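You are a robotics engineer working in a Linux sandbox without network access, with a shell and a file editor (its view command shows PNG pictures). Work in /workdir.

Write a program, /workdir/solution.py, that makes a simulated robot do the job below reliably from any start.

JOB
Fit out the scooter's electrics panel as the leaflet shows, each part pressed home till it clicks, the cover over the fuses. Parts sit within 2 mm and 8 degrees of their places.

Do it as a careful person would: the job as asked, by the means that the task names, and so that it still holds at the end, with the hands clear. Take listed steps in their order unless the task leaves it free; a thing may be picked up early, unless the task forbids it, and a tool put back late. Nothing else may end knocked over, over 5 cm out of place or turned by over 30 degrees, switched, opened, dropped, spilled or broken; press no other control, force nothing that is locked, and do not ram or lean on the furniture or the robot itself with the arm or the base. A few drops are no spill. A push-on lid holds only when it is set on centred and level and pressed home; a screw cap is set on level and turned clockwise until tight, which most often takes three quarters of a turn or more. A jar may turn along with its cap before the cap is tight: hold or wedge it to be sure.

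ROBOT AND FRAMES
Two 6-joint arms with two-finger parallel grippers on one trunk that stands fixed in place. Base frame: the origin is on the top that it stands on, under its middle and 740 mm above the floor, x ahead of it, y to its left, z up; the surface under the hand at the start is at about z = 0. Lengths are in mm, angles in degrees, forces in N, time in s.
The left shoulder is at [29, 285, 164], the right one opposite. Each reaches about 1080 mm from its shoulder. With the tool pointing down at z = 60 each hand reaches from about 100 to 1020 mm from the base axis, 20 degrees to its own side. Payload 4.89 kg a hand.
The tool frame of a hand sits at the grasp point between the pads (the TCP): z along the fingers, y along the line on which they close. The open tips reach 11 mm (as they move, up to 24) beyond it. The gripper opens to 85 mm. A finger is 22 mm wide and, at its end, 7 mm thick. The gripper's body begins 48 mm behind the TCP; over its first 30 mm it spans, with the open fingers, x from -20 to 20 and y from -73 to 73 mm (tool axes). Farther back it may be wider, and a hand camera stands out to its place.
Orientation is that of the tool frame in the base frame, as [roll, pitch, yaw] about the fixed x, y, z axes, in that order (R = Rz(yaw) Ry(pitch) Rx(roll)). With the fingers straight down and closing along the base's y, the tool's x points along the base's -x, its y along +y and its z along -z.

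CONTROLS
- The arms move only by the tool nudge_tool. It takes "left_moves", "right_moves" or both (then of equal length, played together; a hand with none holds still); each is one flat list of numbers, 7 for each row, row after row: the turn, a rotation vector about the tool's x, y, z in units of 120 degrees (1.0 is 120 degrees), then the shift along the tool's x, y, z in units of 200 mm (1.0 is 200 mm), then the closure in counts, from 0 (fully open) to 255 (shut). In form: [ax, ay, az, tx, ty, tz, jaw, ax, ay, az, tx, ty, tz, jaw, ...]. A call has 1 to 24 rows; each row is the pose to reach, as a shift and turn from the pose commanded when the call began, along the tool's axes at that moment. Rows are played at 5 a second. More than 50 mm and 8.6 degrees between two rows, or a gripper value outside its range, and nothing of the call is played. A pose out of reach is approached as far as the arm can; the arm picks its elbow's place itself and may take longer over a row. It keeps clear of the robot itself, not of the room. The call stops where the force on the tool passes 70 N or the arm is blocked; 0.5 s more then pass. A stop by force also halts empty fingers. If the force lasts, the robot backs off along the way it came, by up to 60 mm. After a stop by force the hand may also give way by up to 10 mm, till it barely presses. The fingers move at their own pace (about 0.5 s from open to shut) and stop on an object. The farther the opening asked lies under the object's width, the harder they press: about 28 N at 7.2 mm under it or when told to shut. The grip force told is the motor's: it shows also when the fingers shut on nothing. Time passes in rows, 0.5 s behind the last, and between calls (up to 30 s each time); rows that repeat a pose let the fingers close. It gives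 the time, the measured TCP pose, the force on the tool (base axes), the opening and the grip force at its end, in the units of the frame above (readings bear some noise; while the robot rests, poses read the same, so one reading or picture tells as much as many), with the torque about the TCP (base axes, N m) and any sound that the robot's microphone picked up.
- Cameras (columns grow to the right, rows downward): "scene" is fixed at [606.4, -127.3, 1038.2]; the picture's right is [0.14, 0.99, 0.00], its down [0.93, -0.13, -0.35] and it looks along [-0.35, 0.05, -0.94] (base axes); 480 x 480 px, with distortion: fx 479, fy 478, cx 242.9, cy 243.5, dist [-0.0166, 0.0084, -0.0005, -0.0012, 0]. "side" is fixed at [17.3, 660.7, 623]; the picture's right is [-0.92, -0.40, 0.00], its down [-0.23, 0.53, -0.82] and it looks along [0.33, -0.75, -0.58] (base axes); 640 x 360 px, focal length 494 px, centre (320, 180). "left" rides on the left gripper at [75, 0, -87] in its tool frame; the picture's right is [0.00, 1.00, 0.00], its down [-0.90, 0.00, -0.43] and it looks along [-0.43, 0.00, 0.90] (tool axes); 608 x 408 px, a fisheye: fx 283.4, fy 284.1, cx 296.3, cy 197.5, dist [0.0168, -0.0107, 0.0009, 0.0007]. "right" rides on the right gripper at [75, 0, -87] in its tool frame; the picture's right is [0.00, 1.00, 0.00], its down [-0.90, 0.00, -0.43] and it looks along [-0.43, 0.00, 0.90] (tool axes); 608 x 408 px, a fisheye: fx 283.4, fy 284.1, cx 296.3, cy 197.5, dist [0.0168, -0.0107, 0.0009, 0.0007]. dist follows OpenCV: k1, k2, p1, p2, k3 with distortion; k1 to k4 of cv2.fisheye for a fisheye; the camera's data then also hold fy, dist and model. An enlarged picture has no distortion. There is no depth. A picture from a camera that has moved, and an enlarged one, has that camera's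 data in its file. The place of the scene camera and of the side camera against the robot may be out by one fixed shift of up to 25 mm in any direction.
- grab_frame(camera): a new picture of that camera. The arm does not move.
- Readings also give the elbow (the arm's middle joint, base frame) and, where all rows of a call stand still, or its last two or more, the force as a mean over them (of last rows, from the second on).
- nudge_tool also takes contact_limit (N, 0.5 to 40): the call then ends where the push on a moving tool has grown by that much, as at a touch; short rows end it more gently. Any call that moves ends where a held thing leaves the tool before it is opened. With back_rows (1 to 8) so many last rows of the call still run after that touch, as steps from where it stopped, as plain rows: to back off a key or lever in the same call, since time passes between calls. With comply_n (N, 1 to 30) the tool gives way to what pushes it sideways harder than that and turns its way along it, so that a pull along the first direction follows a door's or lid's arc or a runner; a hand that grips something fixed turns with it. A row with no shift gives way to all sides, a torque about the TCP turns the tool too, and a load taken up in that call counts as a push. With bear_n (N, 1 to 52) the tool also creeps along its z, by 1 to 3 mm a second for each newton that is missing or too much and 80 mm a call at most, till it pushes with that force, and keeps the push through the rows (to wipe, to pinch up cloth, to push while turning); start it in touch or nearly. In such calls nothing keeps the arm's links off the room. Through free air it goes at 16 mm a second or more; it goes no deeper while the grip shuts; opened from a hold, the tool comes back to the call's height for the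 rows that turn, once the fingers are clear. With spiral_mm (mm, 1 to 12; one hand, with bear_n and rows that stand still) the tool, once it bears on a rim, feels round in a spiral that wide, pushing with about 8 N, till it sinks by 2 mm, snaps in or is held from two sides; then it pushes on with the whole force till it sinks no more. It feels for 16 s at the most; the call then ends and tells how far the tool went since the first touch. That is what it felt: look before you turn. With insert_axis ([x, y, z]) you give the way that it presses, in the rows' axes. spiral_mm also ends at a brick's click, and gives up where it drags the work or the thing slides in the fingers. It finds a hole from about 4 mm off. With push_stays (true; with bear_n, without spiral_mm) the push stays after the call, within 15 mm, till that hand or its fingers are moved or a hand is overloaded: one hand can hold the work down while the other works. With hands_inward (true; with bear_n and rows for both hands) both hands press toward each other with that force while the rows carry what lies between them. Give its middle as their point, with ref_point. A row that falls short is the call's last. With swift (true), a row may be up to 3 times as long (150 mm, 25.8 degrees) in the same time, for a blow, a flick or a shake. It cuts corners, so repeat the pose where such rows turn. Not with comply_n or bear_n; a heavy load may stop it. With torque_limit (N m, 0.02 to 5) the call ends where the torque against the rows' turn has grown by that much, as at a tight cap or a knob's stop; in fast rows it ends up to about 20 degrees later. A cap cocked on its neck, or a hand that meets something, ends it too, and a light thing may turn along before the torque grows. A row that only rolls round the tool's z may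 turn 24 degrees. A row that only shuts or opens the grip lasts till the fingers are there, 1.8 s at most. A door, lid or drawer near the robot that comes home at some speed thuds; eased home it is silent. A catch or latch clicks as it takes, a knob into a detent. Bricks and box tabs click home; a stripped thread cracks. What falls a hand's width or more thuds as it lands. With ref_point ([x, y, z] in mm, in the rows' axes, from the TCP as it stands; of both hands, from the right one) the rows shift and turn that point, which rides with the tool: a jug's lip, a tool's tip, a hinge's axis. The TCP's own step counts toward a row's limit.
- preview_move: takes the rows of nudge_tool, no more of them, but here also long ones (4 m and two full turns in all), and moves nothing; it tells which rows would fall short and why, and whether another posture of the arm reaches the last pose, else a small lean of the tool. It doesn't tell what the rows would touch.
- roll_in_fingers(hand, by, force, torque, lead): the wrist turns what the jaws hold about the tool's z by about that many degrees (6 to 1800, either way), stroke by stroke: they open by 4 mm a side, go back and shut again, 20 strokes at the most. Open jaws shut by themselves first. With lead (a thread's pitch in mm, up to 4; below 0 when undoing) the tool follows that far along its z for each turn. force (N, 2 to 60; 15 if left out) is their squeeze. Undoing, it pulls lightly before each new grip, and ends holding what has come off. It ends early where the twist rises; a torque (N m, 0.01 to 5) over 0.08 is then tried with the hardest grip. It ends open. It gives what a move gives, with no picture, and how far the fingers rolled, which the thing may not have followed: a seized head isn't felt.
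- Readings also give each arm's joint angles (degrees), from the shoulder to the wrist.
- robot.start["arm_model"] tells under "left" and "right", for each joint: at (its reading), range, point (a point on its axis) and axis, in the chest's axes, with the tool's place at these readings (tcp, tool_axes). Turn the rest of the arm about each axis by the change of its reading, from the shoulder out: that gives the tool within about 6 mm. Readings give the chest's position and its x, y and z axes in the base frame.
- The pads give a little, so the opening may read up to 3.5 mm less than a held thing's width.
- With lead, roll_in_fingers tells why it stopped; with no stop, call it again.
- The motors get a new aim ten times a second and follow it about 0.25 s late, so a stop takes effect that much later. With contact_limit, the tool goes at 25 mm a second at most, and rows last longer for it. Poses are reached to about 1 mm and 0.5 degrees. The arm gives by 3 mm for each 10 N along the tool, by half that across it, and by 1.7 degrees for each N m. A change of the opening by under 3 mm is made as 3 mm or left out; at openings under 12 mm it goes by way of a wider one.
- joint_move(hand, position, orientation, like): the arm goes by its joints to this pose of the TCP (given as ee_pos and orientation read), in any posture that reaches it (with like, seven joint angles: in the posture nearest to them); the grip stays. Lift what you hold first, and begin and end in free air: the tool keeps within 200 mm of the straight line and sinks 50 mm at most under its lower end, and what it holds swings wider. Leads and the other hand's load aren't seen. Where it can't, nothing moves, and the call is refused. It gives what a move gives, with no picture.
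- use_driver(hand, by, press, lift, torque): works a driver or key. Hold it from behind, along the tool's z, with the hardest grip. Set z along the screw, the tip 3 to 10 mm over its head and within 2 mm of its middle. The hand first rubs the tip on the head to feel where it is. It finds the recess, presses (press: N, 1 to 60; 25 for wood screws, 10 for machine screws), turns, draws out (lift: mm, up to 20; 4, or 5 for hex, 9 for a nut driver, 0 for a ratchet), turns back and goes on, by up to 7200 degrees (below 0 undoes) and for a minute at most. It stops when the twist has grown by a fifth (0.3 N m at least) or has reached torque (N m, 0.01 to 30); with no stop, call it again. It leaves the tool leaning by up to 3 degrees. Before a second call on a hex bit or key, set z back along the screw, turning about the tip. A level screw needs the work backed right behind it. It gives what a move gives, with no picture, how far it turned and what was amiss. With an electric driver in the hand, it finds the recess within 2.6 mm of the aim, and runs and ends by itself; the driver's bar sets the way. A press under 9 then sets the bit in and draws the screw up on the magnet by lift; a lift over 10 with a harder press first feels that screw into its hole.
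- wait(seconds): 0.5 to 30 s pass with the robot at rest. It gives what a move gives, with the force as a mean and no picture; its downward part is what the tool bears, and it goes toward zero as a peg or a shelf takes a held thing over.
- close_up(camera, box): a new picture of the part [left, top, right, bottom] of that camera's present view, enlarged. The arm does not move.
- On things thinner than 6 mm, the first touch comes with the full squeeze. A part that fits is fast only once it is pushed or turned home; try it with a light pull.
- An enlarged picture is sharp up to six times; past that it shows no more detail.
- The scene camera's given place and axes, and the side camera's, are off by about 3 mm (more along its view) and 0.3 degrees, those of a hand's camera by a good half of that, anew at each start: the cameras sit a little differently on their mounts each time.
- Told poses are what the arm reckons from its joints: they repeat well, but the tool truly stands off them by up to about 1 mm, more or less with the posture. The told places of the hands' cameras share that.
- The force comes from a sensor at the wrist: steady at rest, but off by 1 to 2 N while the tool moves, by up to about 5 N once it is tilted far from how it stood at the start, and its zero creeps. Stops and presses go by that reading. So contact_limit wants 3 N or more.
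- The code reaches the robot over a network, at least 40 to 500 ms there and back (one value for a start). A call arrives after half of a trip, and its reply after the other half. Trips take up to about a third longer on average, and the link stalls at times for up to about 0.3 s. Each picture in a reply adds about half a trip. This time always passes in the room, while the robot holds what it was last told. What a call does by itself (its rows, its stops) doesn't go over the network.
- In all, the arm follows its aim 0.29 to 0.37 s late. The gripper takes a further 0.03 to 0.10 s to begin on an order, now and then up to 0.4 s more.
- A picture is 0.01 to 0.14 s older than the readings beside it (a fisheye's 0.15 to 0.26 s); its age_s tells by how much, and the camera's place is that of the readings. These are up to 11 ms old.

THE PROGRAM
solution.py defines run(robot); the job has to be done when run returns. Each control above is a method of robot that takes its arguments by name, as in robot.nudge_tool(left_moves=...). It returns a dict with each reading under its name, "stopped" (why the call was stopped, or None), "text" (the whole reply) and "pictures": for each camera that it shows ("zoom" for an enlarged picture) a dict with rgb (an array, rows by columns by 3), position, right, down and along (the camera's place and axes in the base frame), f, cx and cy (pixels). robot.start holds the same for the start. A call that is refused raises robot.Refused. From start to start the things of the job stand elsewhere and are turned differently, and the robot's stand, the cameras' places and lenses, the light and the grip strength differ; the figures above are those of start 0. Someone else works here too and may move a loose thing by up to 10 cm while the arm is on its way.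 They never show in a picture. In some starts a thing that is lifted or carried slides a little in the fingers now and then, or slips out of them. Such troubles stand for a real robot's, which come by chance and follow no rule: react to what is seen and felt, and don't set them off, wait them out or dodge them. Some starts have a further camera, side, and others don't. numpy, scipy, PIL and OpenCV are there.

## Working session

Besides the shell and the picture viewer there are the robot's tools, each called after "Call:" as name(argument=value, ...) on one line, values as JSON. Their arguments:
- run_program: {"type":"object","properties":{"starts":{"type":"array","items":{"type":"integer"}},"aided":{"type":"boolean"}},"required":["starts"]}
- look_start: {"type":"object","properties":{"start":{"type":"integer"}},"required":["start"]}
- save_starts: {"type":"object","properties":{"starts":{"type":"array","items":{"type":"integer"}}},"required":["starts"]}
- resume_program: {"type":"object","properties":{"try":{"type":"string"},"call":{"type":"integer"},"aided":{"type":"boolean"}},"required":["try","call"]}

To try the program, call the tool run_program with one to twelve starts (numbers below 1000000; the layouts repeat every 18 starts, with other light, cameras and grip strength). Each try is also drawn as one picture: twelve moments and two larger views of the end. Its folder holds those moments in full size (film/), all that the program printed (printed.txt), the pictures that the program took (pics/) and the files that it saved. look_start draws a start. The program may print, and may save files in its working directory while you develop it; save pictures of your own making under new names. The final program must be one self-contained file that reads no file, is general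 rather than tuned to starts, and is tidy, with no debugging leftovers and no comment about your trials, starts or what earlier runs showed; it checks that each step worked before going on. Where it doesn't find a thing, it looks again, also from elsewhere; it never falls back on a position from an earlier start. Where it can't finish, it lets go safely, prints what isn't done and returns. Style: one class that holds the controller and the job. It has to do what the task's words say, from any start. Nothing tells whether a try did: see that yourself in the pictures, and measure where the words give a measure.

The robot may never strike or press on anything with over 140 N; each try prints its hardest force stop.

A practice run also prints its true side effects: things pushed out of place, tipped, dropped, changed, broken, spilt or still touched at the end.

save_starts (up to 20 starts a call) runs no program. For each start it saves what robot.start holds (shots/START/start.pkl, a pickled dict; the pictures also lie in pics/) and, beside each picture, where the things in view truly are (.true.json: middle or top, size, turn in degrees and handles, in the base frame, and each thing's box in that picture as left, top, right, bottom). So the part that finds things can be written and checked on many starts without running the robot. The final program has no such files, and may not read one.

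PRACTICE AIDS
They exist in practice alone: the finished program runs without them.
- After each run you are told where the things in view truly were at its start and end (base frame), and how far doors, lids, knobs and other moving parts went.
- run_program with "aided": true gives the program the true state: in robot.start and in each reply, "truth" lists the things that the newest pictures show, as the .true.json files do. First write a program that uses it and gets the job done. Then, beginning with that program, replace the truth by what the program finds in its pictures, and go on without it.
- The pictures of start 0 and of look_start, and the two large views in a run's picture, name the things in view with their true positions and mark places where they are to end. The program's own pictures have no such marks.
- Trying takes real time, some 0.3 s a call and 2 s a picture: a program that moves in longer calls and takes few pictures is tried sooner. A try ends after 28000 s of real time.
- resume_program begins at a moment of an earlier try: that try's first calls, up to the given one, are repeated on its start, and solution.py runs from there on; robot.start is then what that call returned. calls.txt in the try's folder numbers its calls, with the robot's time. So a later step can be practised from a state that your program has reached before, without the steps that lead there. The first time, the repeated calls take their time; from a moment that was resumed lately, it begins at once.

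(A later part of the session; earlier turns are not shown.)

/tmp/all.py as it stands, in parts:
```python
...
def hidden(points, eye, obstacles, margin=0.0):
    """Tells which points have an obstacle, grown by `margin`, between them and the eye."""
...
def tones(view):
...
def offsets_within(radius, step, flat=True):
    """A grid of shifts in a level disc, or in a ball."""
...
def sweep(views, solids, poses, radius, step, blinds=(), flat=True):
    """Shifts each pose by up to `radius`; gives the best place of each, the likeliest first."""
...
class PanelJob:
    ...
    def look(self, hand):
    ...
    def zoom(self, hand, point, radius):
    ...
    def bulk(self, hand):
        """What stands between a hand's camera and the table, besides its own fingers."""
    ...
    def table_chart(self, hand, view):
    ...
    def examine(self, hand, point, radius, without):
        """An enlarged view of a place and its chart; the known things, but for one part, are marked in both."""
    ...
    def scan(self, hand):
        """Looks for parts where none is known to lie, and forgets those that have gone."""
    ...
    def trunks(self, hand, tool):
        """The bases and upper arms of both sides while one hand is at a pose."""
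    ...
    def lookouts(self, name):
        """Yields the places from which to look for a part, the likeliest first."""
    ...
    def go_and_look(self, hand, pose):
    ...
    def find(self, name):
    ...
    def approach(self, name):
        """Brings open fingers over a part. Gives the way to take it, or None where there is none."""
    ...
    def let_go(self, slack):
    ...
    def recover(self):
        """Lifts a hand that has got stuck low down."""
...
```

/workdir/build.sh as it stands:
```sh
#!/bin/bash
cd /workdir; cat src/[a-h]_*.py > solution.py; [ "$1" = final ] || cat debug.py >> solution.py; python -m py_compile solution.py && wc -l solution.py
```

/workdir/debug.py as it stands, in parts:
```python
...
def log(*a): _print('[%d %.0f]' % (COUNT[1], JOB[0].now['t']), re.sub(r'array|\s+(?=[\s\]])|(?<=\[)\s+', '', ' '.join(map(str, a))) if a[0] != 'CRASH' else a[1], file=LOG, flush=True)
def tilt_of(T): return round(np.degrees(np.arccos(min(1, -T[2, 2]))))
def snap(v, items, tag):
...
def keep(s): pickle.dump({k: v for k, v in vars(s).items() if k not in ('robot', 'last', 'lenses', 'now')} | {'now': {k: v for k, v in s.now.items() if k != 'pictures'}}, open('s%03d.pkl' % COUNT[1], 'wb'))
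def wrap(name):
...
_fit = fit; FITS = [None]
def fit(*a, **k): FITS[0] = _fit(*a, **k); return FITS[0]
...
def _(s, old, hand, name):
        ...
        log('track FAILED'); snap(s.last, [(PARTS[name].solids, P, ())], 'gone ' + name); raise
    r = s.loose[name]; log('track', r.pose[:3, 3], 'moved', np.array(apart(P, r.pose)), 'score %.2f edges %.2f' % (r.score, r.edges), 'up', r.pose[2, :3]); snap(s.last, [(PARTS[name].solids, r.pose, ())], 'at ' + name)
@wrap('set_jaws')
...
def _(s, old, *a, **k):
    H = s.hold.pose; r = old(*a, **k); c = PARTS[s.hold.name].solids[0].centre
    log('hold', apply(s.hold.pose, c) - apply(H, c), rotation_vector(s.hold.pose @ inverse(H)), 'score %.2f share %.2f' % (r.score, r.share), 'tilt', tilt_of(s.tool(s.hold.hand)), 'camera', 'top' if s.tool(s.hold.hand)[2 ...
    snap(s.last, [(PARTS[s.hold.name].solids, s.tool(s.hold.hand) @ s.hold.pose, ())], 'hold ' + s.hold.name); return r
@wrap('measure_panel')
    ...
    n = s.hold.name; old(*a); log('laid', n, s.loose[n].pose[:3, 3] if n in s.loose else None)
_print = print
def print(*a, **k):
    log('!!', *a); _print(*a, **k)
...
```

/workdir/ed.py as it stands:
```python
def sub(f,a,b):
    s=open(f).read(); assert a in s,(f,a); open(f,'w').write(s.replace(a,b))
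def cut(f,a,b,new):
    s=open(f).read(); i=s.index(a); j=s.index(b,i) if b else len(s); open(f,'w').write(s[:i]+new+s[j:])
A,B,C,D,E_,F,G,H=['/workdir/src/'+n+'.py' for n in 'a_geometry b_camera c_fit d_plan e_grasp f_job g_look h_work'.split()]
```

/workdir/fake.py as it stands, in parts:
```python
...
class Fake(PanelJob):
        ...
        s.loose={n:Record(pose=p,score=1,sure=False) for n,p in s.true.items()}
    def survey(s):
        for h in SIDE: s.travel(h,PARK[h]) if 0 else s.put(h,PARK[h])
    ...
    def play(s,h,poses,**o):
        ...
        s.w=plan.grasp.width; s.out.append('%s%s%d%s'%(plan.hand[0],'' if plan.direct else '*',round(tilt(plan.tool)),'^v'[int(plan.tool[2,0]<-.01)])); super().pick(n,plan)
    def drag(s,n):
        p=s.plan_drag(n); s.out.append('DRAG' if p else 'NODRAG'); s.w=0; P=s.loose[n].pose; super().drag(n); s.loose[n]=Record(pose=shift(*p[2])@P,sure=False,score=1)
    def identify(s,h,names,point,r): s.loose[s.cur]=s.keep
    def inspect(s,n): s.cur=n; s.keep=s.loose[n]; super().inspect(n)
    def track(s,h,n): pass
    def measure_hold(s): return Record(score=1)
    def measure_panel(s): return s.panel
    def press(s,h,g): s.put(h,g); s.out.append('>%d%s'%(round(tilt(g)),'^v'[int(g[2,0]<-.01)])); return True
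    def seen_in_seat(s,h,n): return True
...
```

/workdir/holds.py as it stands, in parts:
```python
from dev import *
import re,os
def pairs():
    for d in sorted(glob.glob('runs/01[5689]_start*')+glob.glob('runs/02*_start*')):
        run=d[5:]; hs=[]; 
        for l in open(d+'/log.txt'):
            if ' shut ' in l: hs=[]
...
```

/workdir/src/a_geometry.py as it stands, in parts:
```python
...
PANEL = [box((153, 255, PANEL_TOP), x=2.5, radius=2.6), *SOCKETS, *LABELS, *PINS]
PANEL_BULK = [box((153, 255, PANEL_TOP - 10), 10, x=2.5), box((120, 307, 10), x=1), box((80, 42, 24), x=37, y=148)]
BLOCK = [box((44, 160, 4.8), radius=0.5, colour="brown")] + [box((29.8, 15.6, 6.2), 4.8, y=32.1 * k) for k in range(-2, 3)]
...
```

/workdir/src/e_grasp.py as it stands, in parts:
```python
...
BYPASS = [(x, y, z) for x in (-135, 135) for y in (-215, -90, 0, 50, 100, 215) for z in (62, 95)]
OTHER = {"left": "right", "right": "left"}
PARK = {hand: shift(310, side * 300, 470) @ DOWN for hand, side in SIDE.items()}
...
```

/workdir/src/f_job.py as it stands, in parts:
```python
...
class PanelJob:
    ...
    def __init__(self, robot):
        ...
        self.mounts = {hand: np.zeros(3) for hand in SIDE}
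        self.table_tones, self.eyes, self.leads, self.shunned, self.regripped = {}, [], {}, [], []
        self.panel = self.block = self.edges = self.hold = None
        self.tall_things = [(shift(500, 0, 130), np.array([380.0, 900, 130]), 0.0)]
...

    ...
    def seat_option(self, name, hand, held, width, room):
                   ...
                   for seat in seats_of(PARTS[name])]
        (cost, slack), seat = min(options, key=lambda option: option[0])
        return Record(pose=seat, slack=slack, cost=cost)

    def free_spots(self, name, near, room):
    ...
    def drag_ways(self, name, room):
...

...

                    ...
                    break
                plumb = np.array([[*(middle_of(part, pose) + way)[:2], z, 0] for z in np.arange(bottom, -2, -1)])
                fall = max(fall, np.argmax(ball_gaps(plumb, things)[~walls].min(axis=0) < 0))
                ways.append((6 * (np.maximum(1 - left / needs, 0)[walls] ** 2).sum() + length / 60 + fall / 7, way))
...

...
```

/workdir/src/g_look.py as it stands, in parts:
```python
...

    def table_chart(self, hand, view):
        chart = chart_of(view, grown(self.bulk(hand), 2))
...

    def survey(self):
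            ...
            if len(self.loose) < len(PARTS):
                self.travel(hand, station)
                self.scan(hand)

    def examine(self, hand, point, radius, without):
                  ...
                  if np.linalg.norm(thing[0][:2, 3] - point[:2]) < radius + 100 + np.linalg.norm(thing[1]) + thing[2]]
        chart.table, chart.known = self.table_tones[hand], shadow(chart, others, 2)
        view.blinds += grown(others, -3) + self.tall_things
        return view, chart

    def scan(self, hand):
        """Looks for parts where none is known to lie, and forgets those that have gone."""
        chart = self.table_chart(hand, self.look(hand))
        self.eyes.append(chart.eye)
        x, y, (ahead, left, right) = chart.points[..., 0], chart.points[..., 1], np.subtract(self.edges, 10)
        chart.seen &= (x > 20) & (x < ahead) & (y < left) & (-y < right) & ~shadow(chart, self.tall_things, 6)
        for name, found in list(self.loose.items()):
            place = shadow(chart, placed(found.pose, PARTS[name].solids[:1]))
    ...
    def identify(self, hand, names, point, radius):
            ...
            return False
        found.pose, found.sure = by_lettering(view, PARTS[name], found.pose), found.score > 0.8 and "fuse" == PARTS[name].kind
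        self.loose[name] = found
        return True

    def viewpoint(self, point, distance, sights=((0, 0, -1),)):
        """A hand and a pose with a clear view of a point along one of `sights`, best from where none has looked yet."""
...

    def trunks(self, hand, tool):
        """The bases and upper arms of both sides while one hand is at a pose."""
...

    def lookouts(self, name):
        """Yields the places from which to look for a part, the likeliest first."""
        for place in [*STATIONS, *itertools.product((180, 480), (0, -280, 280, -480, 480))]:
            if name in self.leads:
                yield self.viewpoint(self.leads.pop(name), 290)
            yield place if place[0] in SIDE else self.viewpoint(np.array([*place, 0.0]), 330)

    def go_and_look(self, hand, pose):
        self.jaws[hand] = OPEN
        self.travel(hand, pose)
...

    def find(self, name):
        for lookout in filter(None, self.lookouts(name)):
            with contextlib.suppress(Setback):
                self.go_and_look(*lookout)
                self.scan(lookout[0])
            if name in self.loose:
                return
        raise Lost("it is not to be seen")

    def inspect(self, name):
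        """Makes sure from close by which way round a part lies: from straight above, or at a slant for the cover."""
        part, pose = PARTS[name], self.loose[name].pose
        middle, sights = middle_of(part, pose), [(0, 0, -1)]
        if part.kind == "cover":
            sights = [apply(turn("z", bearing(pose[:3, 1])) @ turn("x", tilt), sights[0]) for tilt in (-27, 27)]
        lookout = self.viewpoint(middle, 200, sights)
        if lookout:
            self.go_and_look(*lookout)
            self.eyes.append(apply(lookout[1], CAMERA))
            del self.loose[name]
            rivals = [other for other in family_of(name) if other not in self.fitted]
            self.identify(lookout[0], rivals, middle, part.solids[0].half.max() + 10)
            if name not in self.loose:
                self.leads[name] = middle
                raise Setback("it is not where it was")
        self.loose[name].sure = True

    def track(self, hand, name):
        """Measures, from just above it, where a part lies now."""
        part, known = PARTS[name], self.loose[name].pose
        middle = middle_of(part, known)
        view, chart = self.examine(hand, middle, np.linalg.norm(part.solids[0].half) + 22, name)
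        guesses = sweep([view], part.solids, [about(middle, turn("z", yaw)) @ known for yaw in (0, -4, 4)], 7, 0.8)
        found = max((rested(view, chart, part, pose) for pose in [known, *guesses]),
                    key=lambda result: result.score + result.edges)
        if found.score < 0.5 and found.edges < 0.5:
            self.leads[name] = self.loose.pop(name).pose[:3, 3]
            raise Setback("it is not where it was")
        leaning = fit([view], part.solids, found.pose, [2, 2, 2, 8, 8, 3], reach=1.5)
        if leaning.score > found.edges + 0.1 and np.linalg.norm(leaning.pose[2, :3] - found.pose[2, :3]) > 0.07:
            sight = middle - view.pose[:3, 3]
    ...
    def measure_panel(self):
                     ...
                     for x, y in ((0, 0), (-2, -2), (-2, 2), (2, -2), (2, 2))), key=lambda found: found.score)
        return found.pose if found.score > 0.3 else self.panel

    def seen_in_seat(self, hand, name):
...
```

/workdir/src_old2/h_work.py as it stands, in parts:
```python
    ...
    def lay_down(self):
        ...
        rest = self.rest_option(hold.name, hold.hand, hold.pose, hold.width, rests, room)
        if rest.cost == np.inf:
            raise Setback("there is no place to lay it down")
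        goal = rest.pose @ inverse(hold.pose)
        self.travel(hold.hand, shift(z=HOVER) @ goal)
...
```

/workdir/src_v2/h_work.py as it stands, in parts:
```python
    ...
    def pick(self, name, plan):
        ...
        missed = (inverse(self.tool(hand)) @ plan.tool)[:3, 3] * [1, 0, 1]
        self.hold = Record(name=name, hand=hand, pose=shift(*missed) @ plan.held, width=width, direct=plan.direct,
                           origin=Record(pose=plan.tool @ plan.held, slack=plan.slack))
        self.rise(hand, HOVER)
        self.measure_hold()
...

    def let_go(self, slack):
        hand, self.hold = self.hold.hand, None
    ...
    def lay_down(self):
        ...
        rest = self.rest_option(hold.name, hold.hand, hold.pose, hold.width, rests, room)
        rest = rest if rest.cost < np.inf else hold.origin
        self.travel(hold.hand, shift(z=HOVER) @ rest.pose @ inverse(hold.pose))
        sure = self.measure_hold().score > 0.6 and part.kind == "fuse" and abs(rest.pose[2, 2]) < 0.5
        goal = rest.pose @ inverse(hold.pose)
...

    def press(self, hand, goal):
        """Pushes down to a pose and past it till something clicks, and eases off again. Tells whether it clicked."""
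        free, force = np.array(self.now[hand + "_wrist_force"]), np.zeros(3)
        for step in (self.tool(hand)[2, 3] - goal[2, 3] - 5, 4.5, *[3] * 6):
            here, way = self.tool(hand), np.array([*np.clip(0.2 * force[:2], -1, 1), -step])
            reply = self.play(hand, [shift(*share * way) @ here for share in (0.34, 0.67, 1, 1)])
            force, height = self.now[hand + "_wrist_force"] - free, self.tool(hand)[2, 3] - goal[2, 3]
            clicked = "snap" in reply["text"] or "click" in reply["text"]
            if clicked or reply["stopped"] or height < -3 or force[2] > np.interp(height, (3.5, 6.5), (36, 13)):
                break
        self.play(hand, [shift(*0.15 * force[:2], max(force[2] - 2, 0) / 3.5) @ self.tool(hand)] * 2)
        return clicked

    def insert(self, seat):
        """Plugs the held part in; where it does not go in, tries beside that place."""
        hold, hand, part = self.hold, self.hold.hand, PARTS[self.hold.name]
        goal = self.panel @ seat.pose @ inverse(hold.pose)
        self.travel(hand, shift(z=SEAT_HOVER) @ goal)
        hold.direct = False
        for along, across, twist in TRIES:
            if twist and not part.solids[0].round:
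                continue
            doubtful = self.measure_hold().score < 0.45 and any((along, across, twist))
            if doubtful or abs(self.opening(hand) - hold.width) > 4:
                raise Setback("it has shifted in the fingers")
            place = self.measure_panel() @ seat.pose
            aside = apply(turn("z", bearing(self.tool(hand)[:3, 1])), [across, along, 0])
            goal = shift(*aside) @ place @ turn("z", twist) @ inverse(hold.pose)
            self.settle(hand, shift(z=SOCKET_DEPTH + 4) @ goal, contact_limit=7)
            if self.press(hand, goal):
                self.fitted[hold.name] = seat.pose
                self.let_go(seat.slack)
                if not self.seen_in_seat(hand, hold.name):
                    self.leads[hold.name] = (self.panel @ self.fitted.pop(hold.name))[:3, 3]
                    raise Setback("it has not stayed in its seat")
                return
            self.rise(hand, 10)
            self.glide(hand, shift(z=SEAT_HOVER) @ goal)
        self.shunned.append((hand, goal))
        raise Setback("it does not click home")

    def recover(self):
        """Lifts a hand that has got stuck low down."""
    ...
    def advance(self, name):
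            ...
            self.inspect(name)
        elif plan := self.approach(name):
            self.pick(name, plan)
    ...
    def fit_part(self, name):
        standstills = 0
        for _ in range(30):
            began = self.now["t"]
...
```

```bash
cd /workdir; export OMP_NUM_THREADS=1; cat > e34.py <<'EOF'
from ed import *
sub(F,'''                plumb = np.array([[*(middle_of(part, pose) + way)[:2], z, 0] for z in np.arange(bottom, -2, -1)])
''','''                beyond = middle_of(part, pose) + way * (1 + 6 / length)
                plumb = np.array([[*beyond[:2], z, 0] for z in np.arange(bottom, -2, -1)])
''')
sub(F,'''        self.table_tones, self.eyes, self.leads, self.shunned, self.regripped = {}, [], {}, [], []
''','''        self.table_tones, self.eyes, self.leads, self.shunned, self.regripped, self.missed = {}, [], {}, [], [], []
''')
sub(F,'''        (cost, slack), seat = min(options, key=lambda option: option[0])
        return Record(pose=seat, slack=slack, cost=cost)''','''        (cost, slack), seat = min(options, key=lambda option: option[0])
        # A fuse that is held by its flat faces swings aside under a slanting push.
        return Record(pose=seat, slack=slack, cost=cost + 3 * (width < 10 and abs(held[2, 2]) < 0.8))''')

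cut(G,'    def table_chart(','    def survey(','''    def table_chart(self, hand, view, **extent):
        """A chart of what a view shows of the table, as far as its bounds are known."""
        chart = chart_of(view, grown(self.bulk(hand), 2), **extent)
        chart.seen &= chart.steep
        chart.table = self.table_tones[hand] if hand in self.table_tones else table_tone(chart)
        if self.edges:
            x, y, (ahead, left, right) = chart.points[..., 0], chart.points[..., 1], np.subtract(self.edges, 10)
            chart.seen &= (x > 20) & (x < ahead) & (y < left) & (-y < right) & ~shadow(chart, self.tall_things, 6)
        return chart

''')
sub(G,'''                self.travel(hand, station)
                self.scan(hand)
''','''                self.travel(hand, station)
                self.scan(hand, self.look(hand))
''')
sub(G,'''        chart.table, chart.known = self.table_tones[hand], shadow(chart, others, 2)
''','''        chart.table = view.table = self.table_tones[hand]
        chart.known = shadow(chart, others, 2)
''')
sub(G,'''    def scan(self, hand):
        """Looks for parts where none is known to lie, and forgets those that have gone."""
        chart = self.table_chart(hand, self.look(hand))
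        self.eyes.append(chart.eye)
        x, y, (ahead, left, right) = chart.points[..., 0], chart.points[..., 1], np.subtract(self.edges, 10)
        chart.seen &= (x > 20) & (x < ahead) & (y < left) & (-y < right) & ~shadow(chart, self.tall_things, 6)
''','''    def scan(self, hand, view):
        """Looks for parts on the table where none is known to lie, and forgets those that have gone."""
        chart = self.table_chart(hand, view)
        self.eyes.append(chart.eye)
''')
sub(G,'''        found.pose, found.sure = by_lettering(view, PARTS[name], found.pose), found.score > 0.8 and "fuse" == PARTS[name].kind
''','''        found.pose = by_lettering(view, PARTS[name], found.pose)
        found.sure = found.score > 0.8 and PARTS[name].kind == "fuse"
''')
cut(G,'    def viewpoint(','    def trunks(','''    def decoys(self, name):
        """The label on the panel that has a part's colour."""
        return placed(self.panel, [label for label in LABELS if label.colour == PARTS[name].solids[0].colour])

    def suspects(self, hand, view, name):
        """Points where a part may lie that is not found on the bare table: on or against the other things."""
        body, eye = PARTS[name].solids[0], view.pose[:3, 3]
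        chart, things = self.table_chart(hand, view, middle=eye, half=(260, 260), cell=1.0), self.flat_things()
        mask, sizes = colour_mask(chart, body.colour, VIVID) & ~shadow(chart, self.decoys(name), 2), (3, 25)
        if body.colour not in HUES:
            on_top = [thing for thing in things if thing[0][2, 3] > PANEL_TOP]
            top = chart.seen & shadow(chart, widened(placed(self.panel, [PANEL_FACE]), -4)) & ~shadow(chart, on_top, 3)
            light = chart.tones[..., 0] - np.median(chart.tones[top, 0] if top.any() else 0)
            mask, sizes = mask & ~shadow(chart, things, 4) | top & (np.abs(light) > 0.28), (8, 130)
        for point, _ in blobs(chart, mask, *sizes):
            ray = np.linspace(footprint(eye, point, 100), point, 101)
            gaps = ball_gaps(np.pad(ray, ((0, 0), (0, 1))), stacked(TABLE + things)).min(axis=0)
            yield ray[np.argmax(gaps < body.half.min())]

    def locate(self, name, point):
        """Looks from above and from two sides for a part that lies on other things or leans on them."""
        part, views = PARTS[name], []
        sights, slants = STRAIGHT_DOWN, np.array([(turn("z", yaw) @ turn("y", 150))[:3, 2] for yaw in range(0, 360, 30)])
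        for _ in range(3):
            if lookout := self.viewpoint(point, 190, sights, name):
                self.go_and_look(*lookout)
                views.append(self.examine(lookout[0], point, np.linalg.norm(part.solids[0].half) + 33, name)[0])
                slants = slants[slants[:, :2] @ unit(point - views[-1].pose[:3, 3])[:2] < 0.06]
            sights = slants
        if len(views) > 1:
            found = pinpoint(views, part, point, self.decoys(name), stacked(TABLE + self.flat_things(name, -1.5, RIMS)))
            if found.score > 0.45:
                found.sure, self.loose[name] = True, found

    def viewpoint(self, point, distance, sights=STRAIGHT_DOWN, name=None):
        """A hand and a pose with a clear view of a point along one of `sights`, best from where none has looked yet."""
        room, options, low_things = self.room(), [], self.flat_things(name, -1.5)
        for hand, yaw, tilt in itertools.product(SIDE, range(0, 360, 30), (-35, -10, 5, 20, 35)):
            sight = apply(turn("z", yaw) @ turn("y", tilt) @ DOWN, unit([-0.15, 0, 1]))
            eye = point - distance * sight
            tool = camera_pose(eye, yaw, tilt)
            cost = self.crowding(hand, tool, finger_sweep(OPEN, 0), room) + self.dislike(hand, tool)
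            if cost < np.inf and not hidden(point[None], eye, self.tall_things + POST + self.trunks(hand, tool))[0]:
                cost += (np.abs(arm_joints(self.arms[hand], tool) - self.joints(hand)).max() / 200
                         + 4 * np.linalg.norm(sights - sight, axis=1).min() + overreach(hand, point))
                cost += 3 * hidden(point + offsets_within(7, 7), eye, low_things).mean() * bool(name)
                options.append((cost + sum(np.linalg.norm(eye - old) < 30 for old in self.eyes), hand, tool))
        return min(options, key=lambda option: option[0])[1:] if options else None

''')
cut(G,'    def lookouts(','    def go_and_look(','''    def lookouts(self, name):
        """Yields the places from which to look for a part, the likeliest first."""
        over_things = [apply(self.panel, [0, 65, 10]), apply(self.panel, [0, -65, 10]), apply(self.block, [0, 0, 10])]
        for place in [*over_things, *STATIONS, *itertools.product((180, 480), (0, -280, 280, -480, 480), [10])]:
            if name in self.leads:
                yield self.viewpoint(np.array([*self.leads.pop(name)[:2], 10.0]), 290)
            yield self.viewpoint(np.array(place, float), 310) if len(place) == 3 else place

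''')
cut(G,'    def find(','    def measure_panel(','''    def find(self, name):
        tried = []
        for hand, pose in filter(None, self.lookouts(name)):
            with contextlib.suppress(Setback):
                self.go_and_look(hand, pose)
                view = self.look(hand)
                self.scan(hand, view)
                for point in list(itertools.islice(self.suspects(hand, view, name), 3)):
                    if name not in self.loose and all(np.linalg.norm(point[:2] - old[:2]) > 15 for old in tried):
                        tried.append(point)
                        self.locate(name, point)
            if name in self.loose:
                return
        raise Lost("it is not to be seen")

    def inspect(self, name):
        """Makes sure from close by which way round a part lies: from straight above, or at a slant for the cover."""
        part, pose = PARTS[name], self.loose[name].pose
        middle, sights = middle_of(part, pose), STRAIGHT_DOWN
        if part.kind == "cover":
            sights = np.array([(turn("z", bearing(pose[:3, 1])) @ turn("x", tilt))[:3, 2] for tilt in (153, 207)])
        if lookout := self.viewpoint(middle, 200, sights, name):
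            self.go_and_look(*lookout)
            self.eyes.append(apply(lookout[1], CAMERA))
            del self.loose[name]
            rivals = [other for other in family_of(name) if other not in self.fitted]
            self.identify(lookout[0], rivals, middle, part.solids[0].half.max() + 10)
            if name not in self.loose:
                self.leads[name] = middle
                raise Setback("it is not where it was")
        self.loose[name].sure = True
        if self.missed.count(name) > 1 or self.loose[name].score < 0.55:
            self.locate(name, middle)

    def track(self, hand, name):
        """Measures, from just above it, where a part lies now."""
        part, known = PARTS[name], self.loose[name].pose
        middle, plain = middle_of(part, known), lies_plainly(part, known)
        view, chart = self.examine(hand, middle, np.linalg.norm(part.solids[0].half) + 22, name)
        poses = [about(middle, turn("z", yaw)) @ known for yaw in (0, -4, 4)]
        guesses = [known, *sweep([view], part.solids, poses, 7 if plain else 3, 0.8)]
        if plain:
            found = max((rested(view, chart, part, pose) for pose in guesses), key=lambda found: found.score + found.edges)
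            there = max(found.score, found.edges) > 0.5
        else:
            found = max((fit([view], part.solids, pose, [1.5, 1.5, 0, 0, 0, 3], reach=1.5) for pose in guesses),
                        key=lambda found: found.score)
            found.pose, there = found.pose if found.share > 0.4 else known, found.score > 0.35 or found.share < 0.4
        if not there:
            self.missed.append(name)
            self.shunned.append((hand, self.tool(hand)))
            self.leads[name] = self.loose.pop(name).pose[:3, 3]
            raise Setback("it is not where it was")
        found.pose, found.sure = by_lettering(view, part, found.pose), True
        self.loose[name] = found

    def measure_hold(self):
        """Finds how the held part sits in the fingers, where it may have slid or swung. Tells whether it could."""
        hold, tool = self.hold, self.tool(self.hold.hand)
        part, pose = PARTS[hold.name], tool @ hold.pose
        body, middle, across = part.solids[0], middle_of(part, pose), tool[:3, 1]
        view = self.zoom(hold.hand, middle, np.linalg.norm(body.half) + 16)
        aside = unit(np.cross(across, middle - view.pose[:3, 3]))
        axes = pose_of(np.array([aside, across, np.cross(aside, across)]).T)
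        if part.kind == "fuse":
            # A fuse is too small to show how far off it is or how it has swung.
            starts, spread = [shift(*slide * aside) @ pose for slide in (0, -3, 3)], [2, 1, 0.25, 0.3, 0.5, 0.3]
        else:
            starts = [shift(*apply(axes, [slide, 0, depth])) @ about(middle, spin(pitch * across)) @ pose
                      for slide in (0, -4, 4, -8, 8) for depth in (0, 3) for pitch in (0, -10, 10)]
            starts += lookalikes(part, pose) + [pose @ turn("z", roll) for roll in range(-15, 16, 5) if body.round]
            spread = [2, 1, 3, 0.3, 1.5, 0.3]
        results = [fit([view], part.solids, start, spread, axes) for start in starts]
        if body.round:
            results = [fit([view], part.solids, found.pose, [0, 0, 0, 0, 0, 5], found.pose, reach=1.5) for found in results]

        def merit(found):
            moved = np.linalg.norm(middle_of(part, found.pose) - middle)
            return found.score - min(0.1, 0.025 * max(moved - 1.5, 0)) - 0.01 * apart(found.pose, pose)[1]

        found = max(results, key=merit)
        if found.score > 0.45:
            hold.pose = inverse(tool) @ by_lettering(view, part, found.pose)
        return found.score > 0.45

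''')
sub(A,'PANEL_BULK = [','PANEL_FACE = box((153, 255, 0), PANEL_TOP, x=2.5)\nPANEL_BULK = [')
sub(E_,'OTHER = {','STRAIGHT_DOWN = np.array([[0.0, 0, -1]])\nOTHER = {')
sub(G,'''        return found.pose if found.score > 0.3 else self.panel
''','''        return found.pose if found.score > 0.3 else self.panel
''')

# ---- handling
sub(H,'''        self.hold = Record(name=name, hand=hand, pose=shift(*missed) @ plan.held, width=width, direct=plan.direct,
                           origin=Record(pose=plan.tool @ plan.held, slack=plan.slack))
''','''        self.hold = Record(name=name, hand=hand, pose=shift(*missed) @ plan.held, width=width, direct=plan.direct,
                           plan=plan)
''')
sub(H,'''        rest = rest if rest.cost < np.inf else hold.origin
''','''        if rest.cost == np.inf:
            rest = Record(pose=hold.plan.tool @ hold.plan.held, slack=hold.plan.slack)
''')
sub(H,'sure = self.measure_hold().score > 0.6 and','sure = self.measure_hold() and')
cut(H,'    def drag(','    def let_go(','''    def touch(self, hand, tool):
        """Sets the shut finger tips down on something that they are to meet at a pose."""
        self.jaws[hand] = 0
        self.travel(hand, shift(z=HOVER) @ tool)
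        self.shunned.append((hand, tool))
        self.settle(hand, shift(z=9) @ tool, contact_limit=7)
        self.play(hand, [shift(z=height) @ tool for height in range(7, -6, -1)], contact_limit=4)

    def drag(self, name):
        """Draws a part that the fingers cannot get round into the open."""
        plan = self.plan_drag(name)
        if plan is None:
            del self.loose[name]
            raise Lost("the fingers cannot get at it")
        hand, tool, way = plan
        self.touch(hand, tool)
        self.leads[name] = self.loose.pop(name).pose[:3, 3] + way
        here = shift(z=-2.8) @ self.tool(hand)
        self.play(hand, [here] * 2)
        self.play(hand, [shift(*share * way) @ here for share in np.linspace(0, 1, 12)], contact_limit=18)
        self.rise(hand, HOVER)

    def seat_under(self, name):
        """The seat in which a part stands though it is not known to be fitted, or None."""
        for seat in seats_of(PARTS[name]):
            off = inverse(self.panel @ seat) @ self.loose[name].pose
            turned = apart(off, np.eye(4))[1] if not PARTS[name].solids[0].round else 0
            if np.hypot(*off[:2, 3]) < 3.5 and off[2, 3] < 6.5 and off[2, 2] > 0.97 and turned < 15:
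                return seat
        return None

    def push_home(self, name, seat):
        """Presses a part that stands in its seat home with the shut finger tips. Tells whether it is home then."""
        room, fingers = self.room(name), finger_sweep(0, 0)
        options = [(cost + self.dislike(hand, tool) + self.crowding(hand, tool, fingers, room)
                    + self.crowding(hand, shift(z=HOVER) @ tool, fingers, room), hand, tool)
                   for cost, tool in fingertip_poses(PARTS[name], self.panel @ seat) if cost < 1.1 for hand in SIDE]
        cost, hand, goal = min(options, key=lambda option: option[0])
        if cost > SHUNNED_COST:
            return False
        self.touch(hand, shift(z=2) @ goal)
        home = self.press(hand, goal) or abs(self.tool(hand)[2, 3] - goal[2, 3]) < 2
        self.rise(hand, HOVER)
        return home

''')
cut(H,'    def press(','    def recover(','''    def press(self, hand, goal):
        """Pushes down to a pose and past it till something clicks, and eases off again. Tells whether it clicked."""
        free, force = np.array(self.now[hand + "_wrist_force"]), np.zeros(3)
        for step in (max(self.tool(hand)[2, 3] - goal[2, 3] - 5, 2), 4.5, *[3] * 6):
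            here, way = self.tool(hand), np.array([*np.clip(0.2 * force[:2], -1, 1), -step])
            reply = self.play(hand, [shift(*share * way) @ here for share in (0.34, 0.67, 1, 1)])
            force, off = self.now[hand + "_wrist_force"] - free, self.tool(hand)[:3, 3] - goal[:3, 3]
            clicked = "snap" in reply["text"] or "click" in reply["text"]
            if (clicked or reply["stopped"] or off[2] < -3 or np.hypot(*off[:2]) > 4
                    or force[2] > np.interp(off[2], (3.5, 6.5), (36, 13))):
                break
        self.play(hand, [shift(*0.15 * force[:2], max(force[2] - 2, 0) / 3.5) @ self.tool(hand)] * 2)
        return clicked

    def insert(self, seat):
        """Plugs the held part in; where it does not go in, tries beside that place."""
        hold, hand, part = self.hold, self.hold.hand, PARTS[self.hold.name]
        goal = self.panel @ seat.pose @ inverse(hold.pose)
        self.travel(hand, shift(z=SEAT_HOVER) @ goal)
        hold.direct = False
        for along, across, twist in TRIES:
            if twist and not part.solids[0].round:
                continue
            doubtful = not self.measure_hold() and any((along, across, twist))
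            slid = np.linalg.norm(middle_of(part, hold.pose) - middle_of(part, hold.plan.held))
            if doubtful or slid > 13 or abs(self.opening(hand) - hold.width) > 4:
                raise Setback("it has shifted in the fingers")
            panel, stride = self.measure_panel(), 0.75 if part.kind == "fuse" else 1.0
            aside = apply(turn("z", bearing(self.tool(hand)[:3, 1])), [across, along, 0]) * stride
            goal = shift(*aside) @ panel @ seat.pose @ turn("z", twist) @ inverse(hold.pose)
            self.settle(hand, shift(z=SOCKET_DEPTH + 4) @ goal, contact_limit=7)
            if self.press(hand, goal):
                self.fitted[hold.name] = seat.pose
                self.panel = shift(*(panel @ seat.pose - self.panel @ seat.pose)[:2, 3] / 3) @ self.panel
                self.let_go(seat.slack)
                if not self.seen_in_seat(hand, hold.name):
                    self.leads[hold.name] = (self.panel @ self.fitted.pop(hold.name))[:3, 3]
                    raise Setback("it has not stayed in its seat")
                return
            self.rise(hand, 10)
            self.glide(hand, shift(z=SEAT_HOVER) @ goal)
        self.shunned.append((hand, goal))
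        raise Setback("it does not click home")

''')
sub(H,'''        elif plan := self.approach(name):''','''        elif (seat := self.seat_under(name)) is not None and self.push_home(name, seat):
            del self.loose[name]
            self.fitted[name] = seat
        elif plan := self.approach(name):''')
sub(H,'for _ in range(30):','for _ in range(45):')
EOF
python e34.py; python - <<'EOF'
from ed import *
f='/workdir/debug.py'
sub(f,'''    H = s.hold.pose; r = old(*a, **k); c = PARTS[s.hold.name].solids[0].centre
''','''    H = s.hold.pose; ok = old(*a, **k); c = PARTS[s.hold.name].solids[0].centre
    r = _fit([s.last], PARTS[s.hold.name].solids, s.tool(s.hold.hand) @ s.hold.pose, [0] * 6, reach=1)
''')
sub(f,"'hold ' + s.hold.name); return r","'hold ' + s.hold.name); return ok")
sub(f,"(r.score, r.edges), 'up'","(r.score, getattr(r, 'edges', -1)), 'up'")
sub(f,"_print = print\n",'''_pinpoint = pinpoint
def pinpoint(views, part, point, *a):
    t = time.process_time(); r = _pinpoint(views, part, point, *a); s = JOB[0]; name = [n for n, p in PARTS.items() if p is part][0]
    tr = [x for x in s.now.get('truth', []) if x.get('name') == name]; lo, hi = bounds(part.solids); mid = apply(r.pose, (lo + hi) / 2)
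    log('PINPOINT', name, 'asked', point.round(), 'at', mid.round(1), 'panel', apply(inverse(s.panel), mid).round(), 'up', r.pose[2, :3], 'score %.2f edges %.2f share %.2f' % (r.score, r.edges, r.share), tr and ('TRUE', tr[0]['centre'], tr[0]['tilt']), '%.0fs' % (time.process_time() - t))
    for k, v in enumerate(views): snap(v, [(part.solids, r.pose, ())], 'pin%d %s' % (k, name))
    pickle.dump(dict(views=[Record(**{**{k: x for k, x in vars(v).items() if k != 'tones'}, 'rgb': cv2.imencode('.png', v.rgb)[1]}) for v in views], name=name, point=point, args=a, truth=tr), open('p%03d.pkl' % COUNT[1], 'wb')); keep(s)
    return r
@wrap('push_home')
def _(s, old, name, seat): log('PUSH HOME', name); r = old(name, seat); log('home', r); return r
@wrap('plan_drag')
def _(s, old, name):
    p = old(name); log('drag plan', p and (p[0], 'tilt', tilt_of(p[1]), 'way', p[2])); return p
_print = print
''')
f='/workdir/fake.py'
sub(f,"def measure_hold(s): return Record(score=1)","def measure_hold(s): return True")
EOF
./build.sh; (python fake.py 0 3 > /tmp/o0 & python fake.py 9 13:1 > /tmp/o1; wait); cat /tmp/o0 /tmp/o1
```

```text
2002 solution.py
0 63s sim491 |sta l30^>60v|lam r30v>60^|fla l45v>45^|vol r0^>0^|ign r0^>0^|dio r30^>60v|gre r*15^ r60^>30v|yel r*30v r60^>30v|blu r*15v r60^>30v|red r60^>30v|ora r*0^ r60^>30v|cov l0^>0^Traceback (most recent call last):
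  File "/tmp/all.py", line 1058, in call
    reply = getattr(self.robot, control)(**arguments)
AttributeError: 'types.SimpleNamespace' object has no attribute 'close_up'

During handling of the above exception, another exception occurred:

Traceback (most recent call last):
  File "/workdir/fake.py", line 47, in <module>
    J.run(); _p(a,'%.0fs sim%.0f'%(time.time()-t0,J.rows/5),' '.join(J.out).replace(' |','|').replace(' >','>'),flush=True)
  File "/tmp/all.py", line 1871, in run
    self.fit_part(name)
  File "/workdir/fake.py", line 41, in fit_part
    def fit_part(s,n): s.out.append('|'+(n[:3] if n!='fuse cover' else 'cov')); super().fit_part(n)
  File "/tmp/all.py", line 1840, in fit_part
    self.advance(name)
  File "/tmp/all.py", line 1826, in advance
    self.inspect(name)
  File "/workdir/fake.py", line 35, in inspect
    def inspect(s,n): s.cur=n; s.keep=s.loose[n]; super().inspect(n)
  File "/tmp/all.py", line 1588, in inspect
    self.locate(name, middle)
  File "/tmp/all.py", line 1514, in locate
    views.append(self.examine(lookout[0], point, np.linalg.norm(part.solids[0].half) + 33, name)[0])
  File "/tmp/all.py", line 1443, in examine
    view = self.zoom(hand, point, radius)
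  File "/tmp/all.py", line 1375, in zoom
    return self.view(hand, self.call("close_up", camera=hand, box=frame)["pictures"]["zoom"])
  File "/tmp/all.py", line 1059, in call
    except self.robot.Refused as refusal:
AttributeError: 'types.SimpleNamespace' object has no attribute 'Refused'
Traceback (most recent call last):
  File "/tmp/all.py", line 1058, in call
    reply = getattr(self.robot, control)(**arguments)
AttributeError: 'types.SimpleNamespace' object has no attribute 'close_up'

During handling of the above exception, another exception occurred:

Traceback (most recent call last):
  File "/workdir/fake.py", line 47, in <module>
    J.run(); _p(a,'%.0fs sim%.0f'%(time.time()-t0,J.rows/5),' '.join(J.out).replace(' |','|').replace(' >','>'),flush=True)
  File "/tmp/all.py", line 1871, in run
    self.fit_part(name)
  File "/workdir/fake.py", line 41, in fit_part
    def fit_part(s,n): s.out.append('|'+(n[:3] if n!='fuse cover' else 'cov')); super().fit_part(n)
  File "/tmp/all.py", line 1840, in fit_part
    self.advance(name)
  File "/tmp/all.py", line 1826, in advance
    self.inspect(name)
  File "/workdir/fake.py", line 35, in inspect
    def inspect(s,n): s.cur=n; s.keep=s.loose[n]; super().inspect(n)
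  File "/tmp/all.py", line 1588, in inspect
    self.locate(name, middle)
  File "/tmp/all.py", line 1514, in locate
    views.append(self.examine(lookout[0], point, np.linalg.norm(part.solids[0].half) + 33, name)[0])
  File "/tmp/all.py", line 1443, in examine
    view = self.zoom(hand, point, radius)
  File "/tmp/all.py", line 1375, in zoom
    return self.view(hand, self.call("close_up", camera=hand, box=frame)["pictures"]["zoom"])
  File "/tmp/all.py", line 1059, in call
    except self.robot.Refused as refusal:
AttributeError: 'types.SimpleNamespace' object has no attribute 'Refused'
```

```bash
cd /workdir; export OMP_NUM_THREADS=1; sed -i 's/^    def track(s,h,n): pass/    def track(s,h,n): pass\n    def locate(s,n,p): pass/' fake.py; (python fake.py 3 11 14 > /tmp/o0 & python fake.py 9 13:1 15 > /tmp/o1; wait); cat /tmp/o0 /tmp/o1; python t21.py 0
cat > exp3.py <<'EOF'

# harness: lets parts fall on and beside the panel
_insert = PanelJob.insert; DROPS = {}
def insert(s, seat):
    name = s.hold.name
    if not DROPS:
        rng = DROPS['rng'] = np.random.default_rng(int(abs(s.panel[1, 3]) * 1000)); names = list(PARTS)
        DROPS['todo'] = list(rng.choice(names[:6] + names[-1:], 2, replace=False)) + list(rng.choice(names[6:11], 3, replace=False))
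    rng = DROPS['rng']
    if name not in DROPS['todo']: return _insert(s, seat)
    DROPS['todo'].remove(name); hand, room, u = s.hold.hand, s.room(travelling=True), rng.uniform()
    goal = s.panel @ seat.pose @ inverse(s.hold.pose); x, y = PARTS[name].seat
    p = (x + rng.uniform(-45, 20), y + rng.uniform(-25, 25), 60) if u < 0.7 else (rng.uniform(-80, 80), rng.uniform(-130, 130), 80)
    T = shift(*apply(s.panel, p) - (s.panel @ seat.pose)[:3, 3]) @ goal
    for _ in range(6):
        if s.crowding(hand, T, finger_sweep(s.hold.width, 13), room) < np.inf and box_gaps(T @ s.hold.pose, hull_of(PARTS[name]), room[hand]).min() > 3: break
        T = shift(z=12) @ T
    s.travel(hand, T); log('DROP', name, np.round(p))
    s.hold = None; s.set_jaws(hand, s.opening(hand) + 10); s.leads[name] = s.tool(hand)[:3, 3]
    raise Setback('dropped on purpose')
PanelJob.insert = insert
EOF
./build.sh; cat exp3.py >> solution.py
```

```text
3 105s sim639 |sta l*15v l45^>45v|lam l*15^ l45v>45^|fla l*45^ l45^>45v|vol r0^>0^|ign r0^>0^|dio l*30v l30^>60v|gre l*0^ r60^>30v|yel r60^>30v|blu DRAG r*15v r60^>30v|red l*0^ r60^>30v|ora l*15v r60^>30v|cov l0^>0^
11 80s sim557 |sta l45^>45v|lam l*15v l45^>45v|fla l*30v l60^>30v|vol r15^>15^|ign l15^>15^|dio l*30^ r60^>30v|gre r60^>30v|yel r*0^ r60^>30v|blu r60^>30v|red l*0^ r60^>30v|ora r*15v r60^>30v|cov l0^>0^
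14 59s sim473 |sta r30v>60^|lam l*0^ l45^>45v|fla l60^>30v|vol r0^>0^|ign r30v>30v|dio l*30^ l60^>30v|gre r60^>30v|yel l60^>30v|blu r*0^ r60^>30v|red r*0^ r60^>30v|ora r45v>45^|cov l0^>0^
9 57s sim551 |sta r*0^ l45^>45v|lam l*15^ l45^>45v|fla r*60^ l60^>30v|vol l0^>0^|ign r0^>0^|dio l*0^ r60^>30v|gre r*15v r60^>30v|yel r60^>30v|blu r60^>30v|red r60^>30v|ora r60^>30v|cov l0^>0^
13:1 97s sim657 |sta l45v>45^|lam l30^>60v|fla l*0^ l45^>45v|vol r*0^ r*60^ r45v>45^|ign r45^>45v|dio l*15v l60^>30v|gre r60^>30v|yel r*15v r60^>30v|blu l60^>30v|red r*0^ r60^>30v|ora l*0^ r60^>30v|cov l*30v l60v>30^
15 87s sim485 |sta l60^>30v|lam l45^>45v|fla l45^>45v|vol r0^>0^|ign r0^>0^|dio r30^>60v|gre r*0^ r60^>30v|yel r*0^ r60^>30v|blu r*0^ r60^>30v|red r*0^ r60^>30v|ora r*45^ r60^>30v|cov l0^>0^
2002 solution.pyTraceback (most recent call last):
  File "/workdir/t21.py", line 8, in <module>
    R=[J.tool(h.hand)]+J.route(h.hand,goal); t=time.process_time()-t
                       ~~~~~~~^^^^^^^^^^^^^
  File "/tmp/all.py", line 1211, in route
    raise Setback("there is no clear way")
dev.Setback: there is no clear way
```

```bash
cd /workdir; export OMP_NUM_THREADS=1; sed -i 's/^    R=\[J.tool(h.hand)\]+J.route(h.hand,goal); t=/    try: R=[J.tool(h.hand)]+J.route(h.hand,goal)\n    except Setback: print("NOWAY",run,a,h.name,seat.cost); continue\n    t=/' t21.py; (python t21.py 0 > /tmp/o0 & python t21.py 1 > /tmp/o1; wait); cat /tmp/o0 /tmp/o1
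```

```text
NOWAY 016_start111 350 green fuse inf
unit 46 rows,len,straight,over,top,cpu mean [ 26.5 451.5 248.4  59.5 114.4   0.3] max [ 63.  768.4 576.  231.3 373.3   0.7]
fuse 25 rows,len,straight,over,top,cpu mean [ 33.5 593.6 341.3 110.  116.2   0.5] max [  51.  1216.1  505.5  242.4  268.3    0.9]
cover 2 rows,len,straight,over,top,cpu mean [ 17.  298.9 227.   34.2  74.5   0.2] max [ 20.  372.1 232.9  34.2  74.9   0.2]
unit 41 rows,len,straight,over,top,cpu mean [ 26.  442.2 258.6  61.9 107.2   0.2] max [ 49.  833.4 559.6 207.5 199.6   0.6]
fuse 26 rows,len,straight,over,top,cpu mean [ 32.4 512.8 303.3  90.7 113.9   0.4] max [ 46.  972.1 443.9 224.7 267.9   0.9]
cover 6 rows,len,straight,over,top,cpu mean [ 15.8 430.7 271.9  80.7 129.3   0.5] max [ 24.  724.  409.  163.4 228.1   1.2]
```

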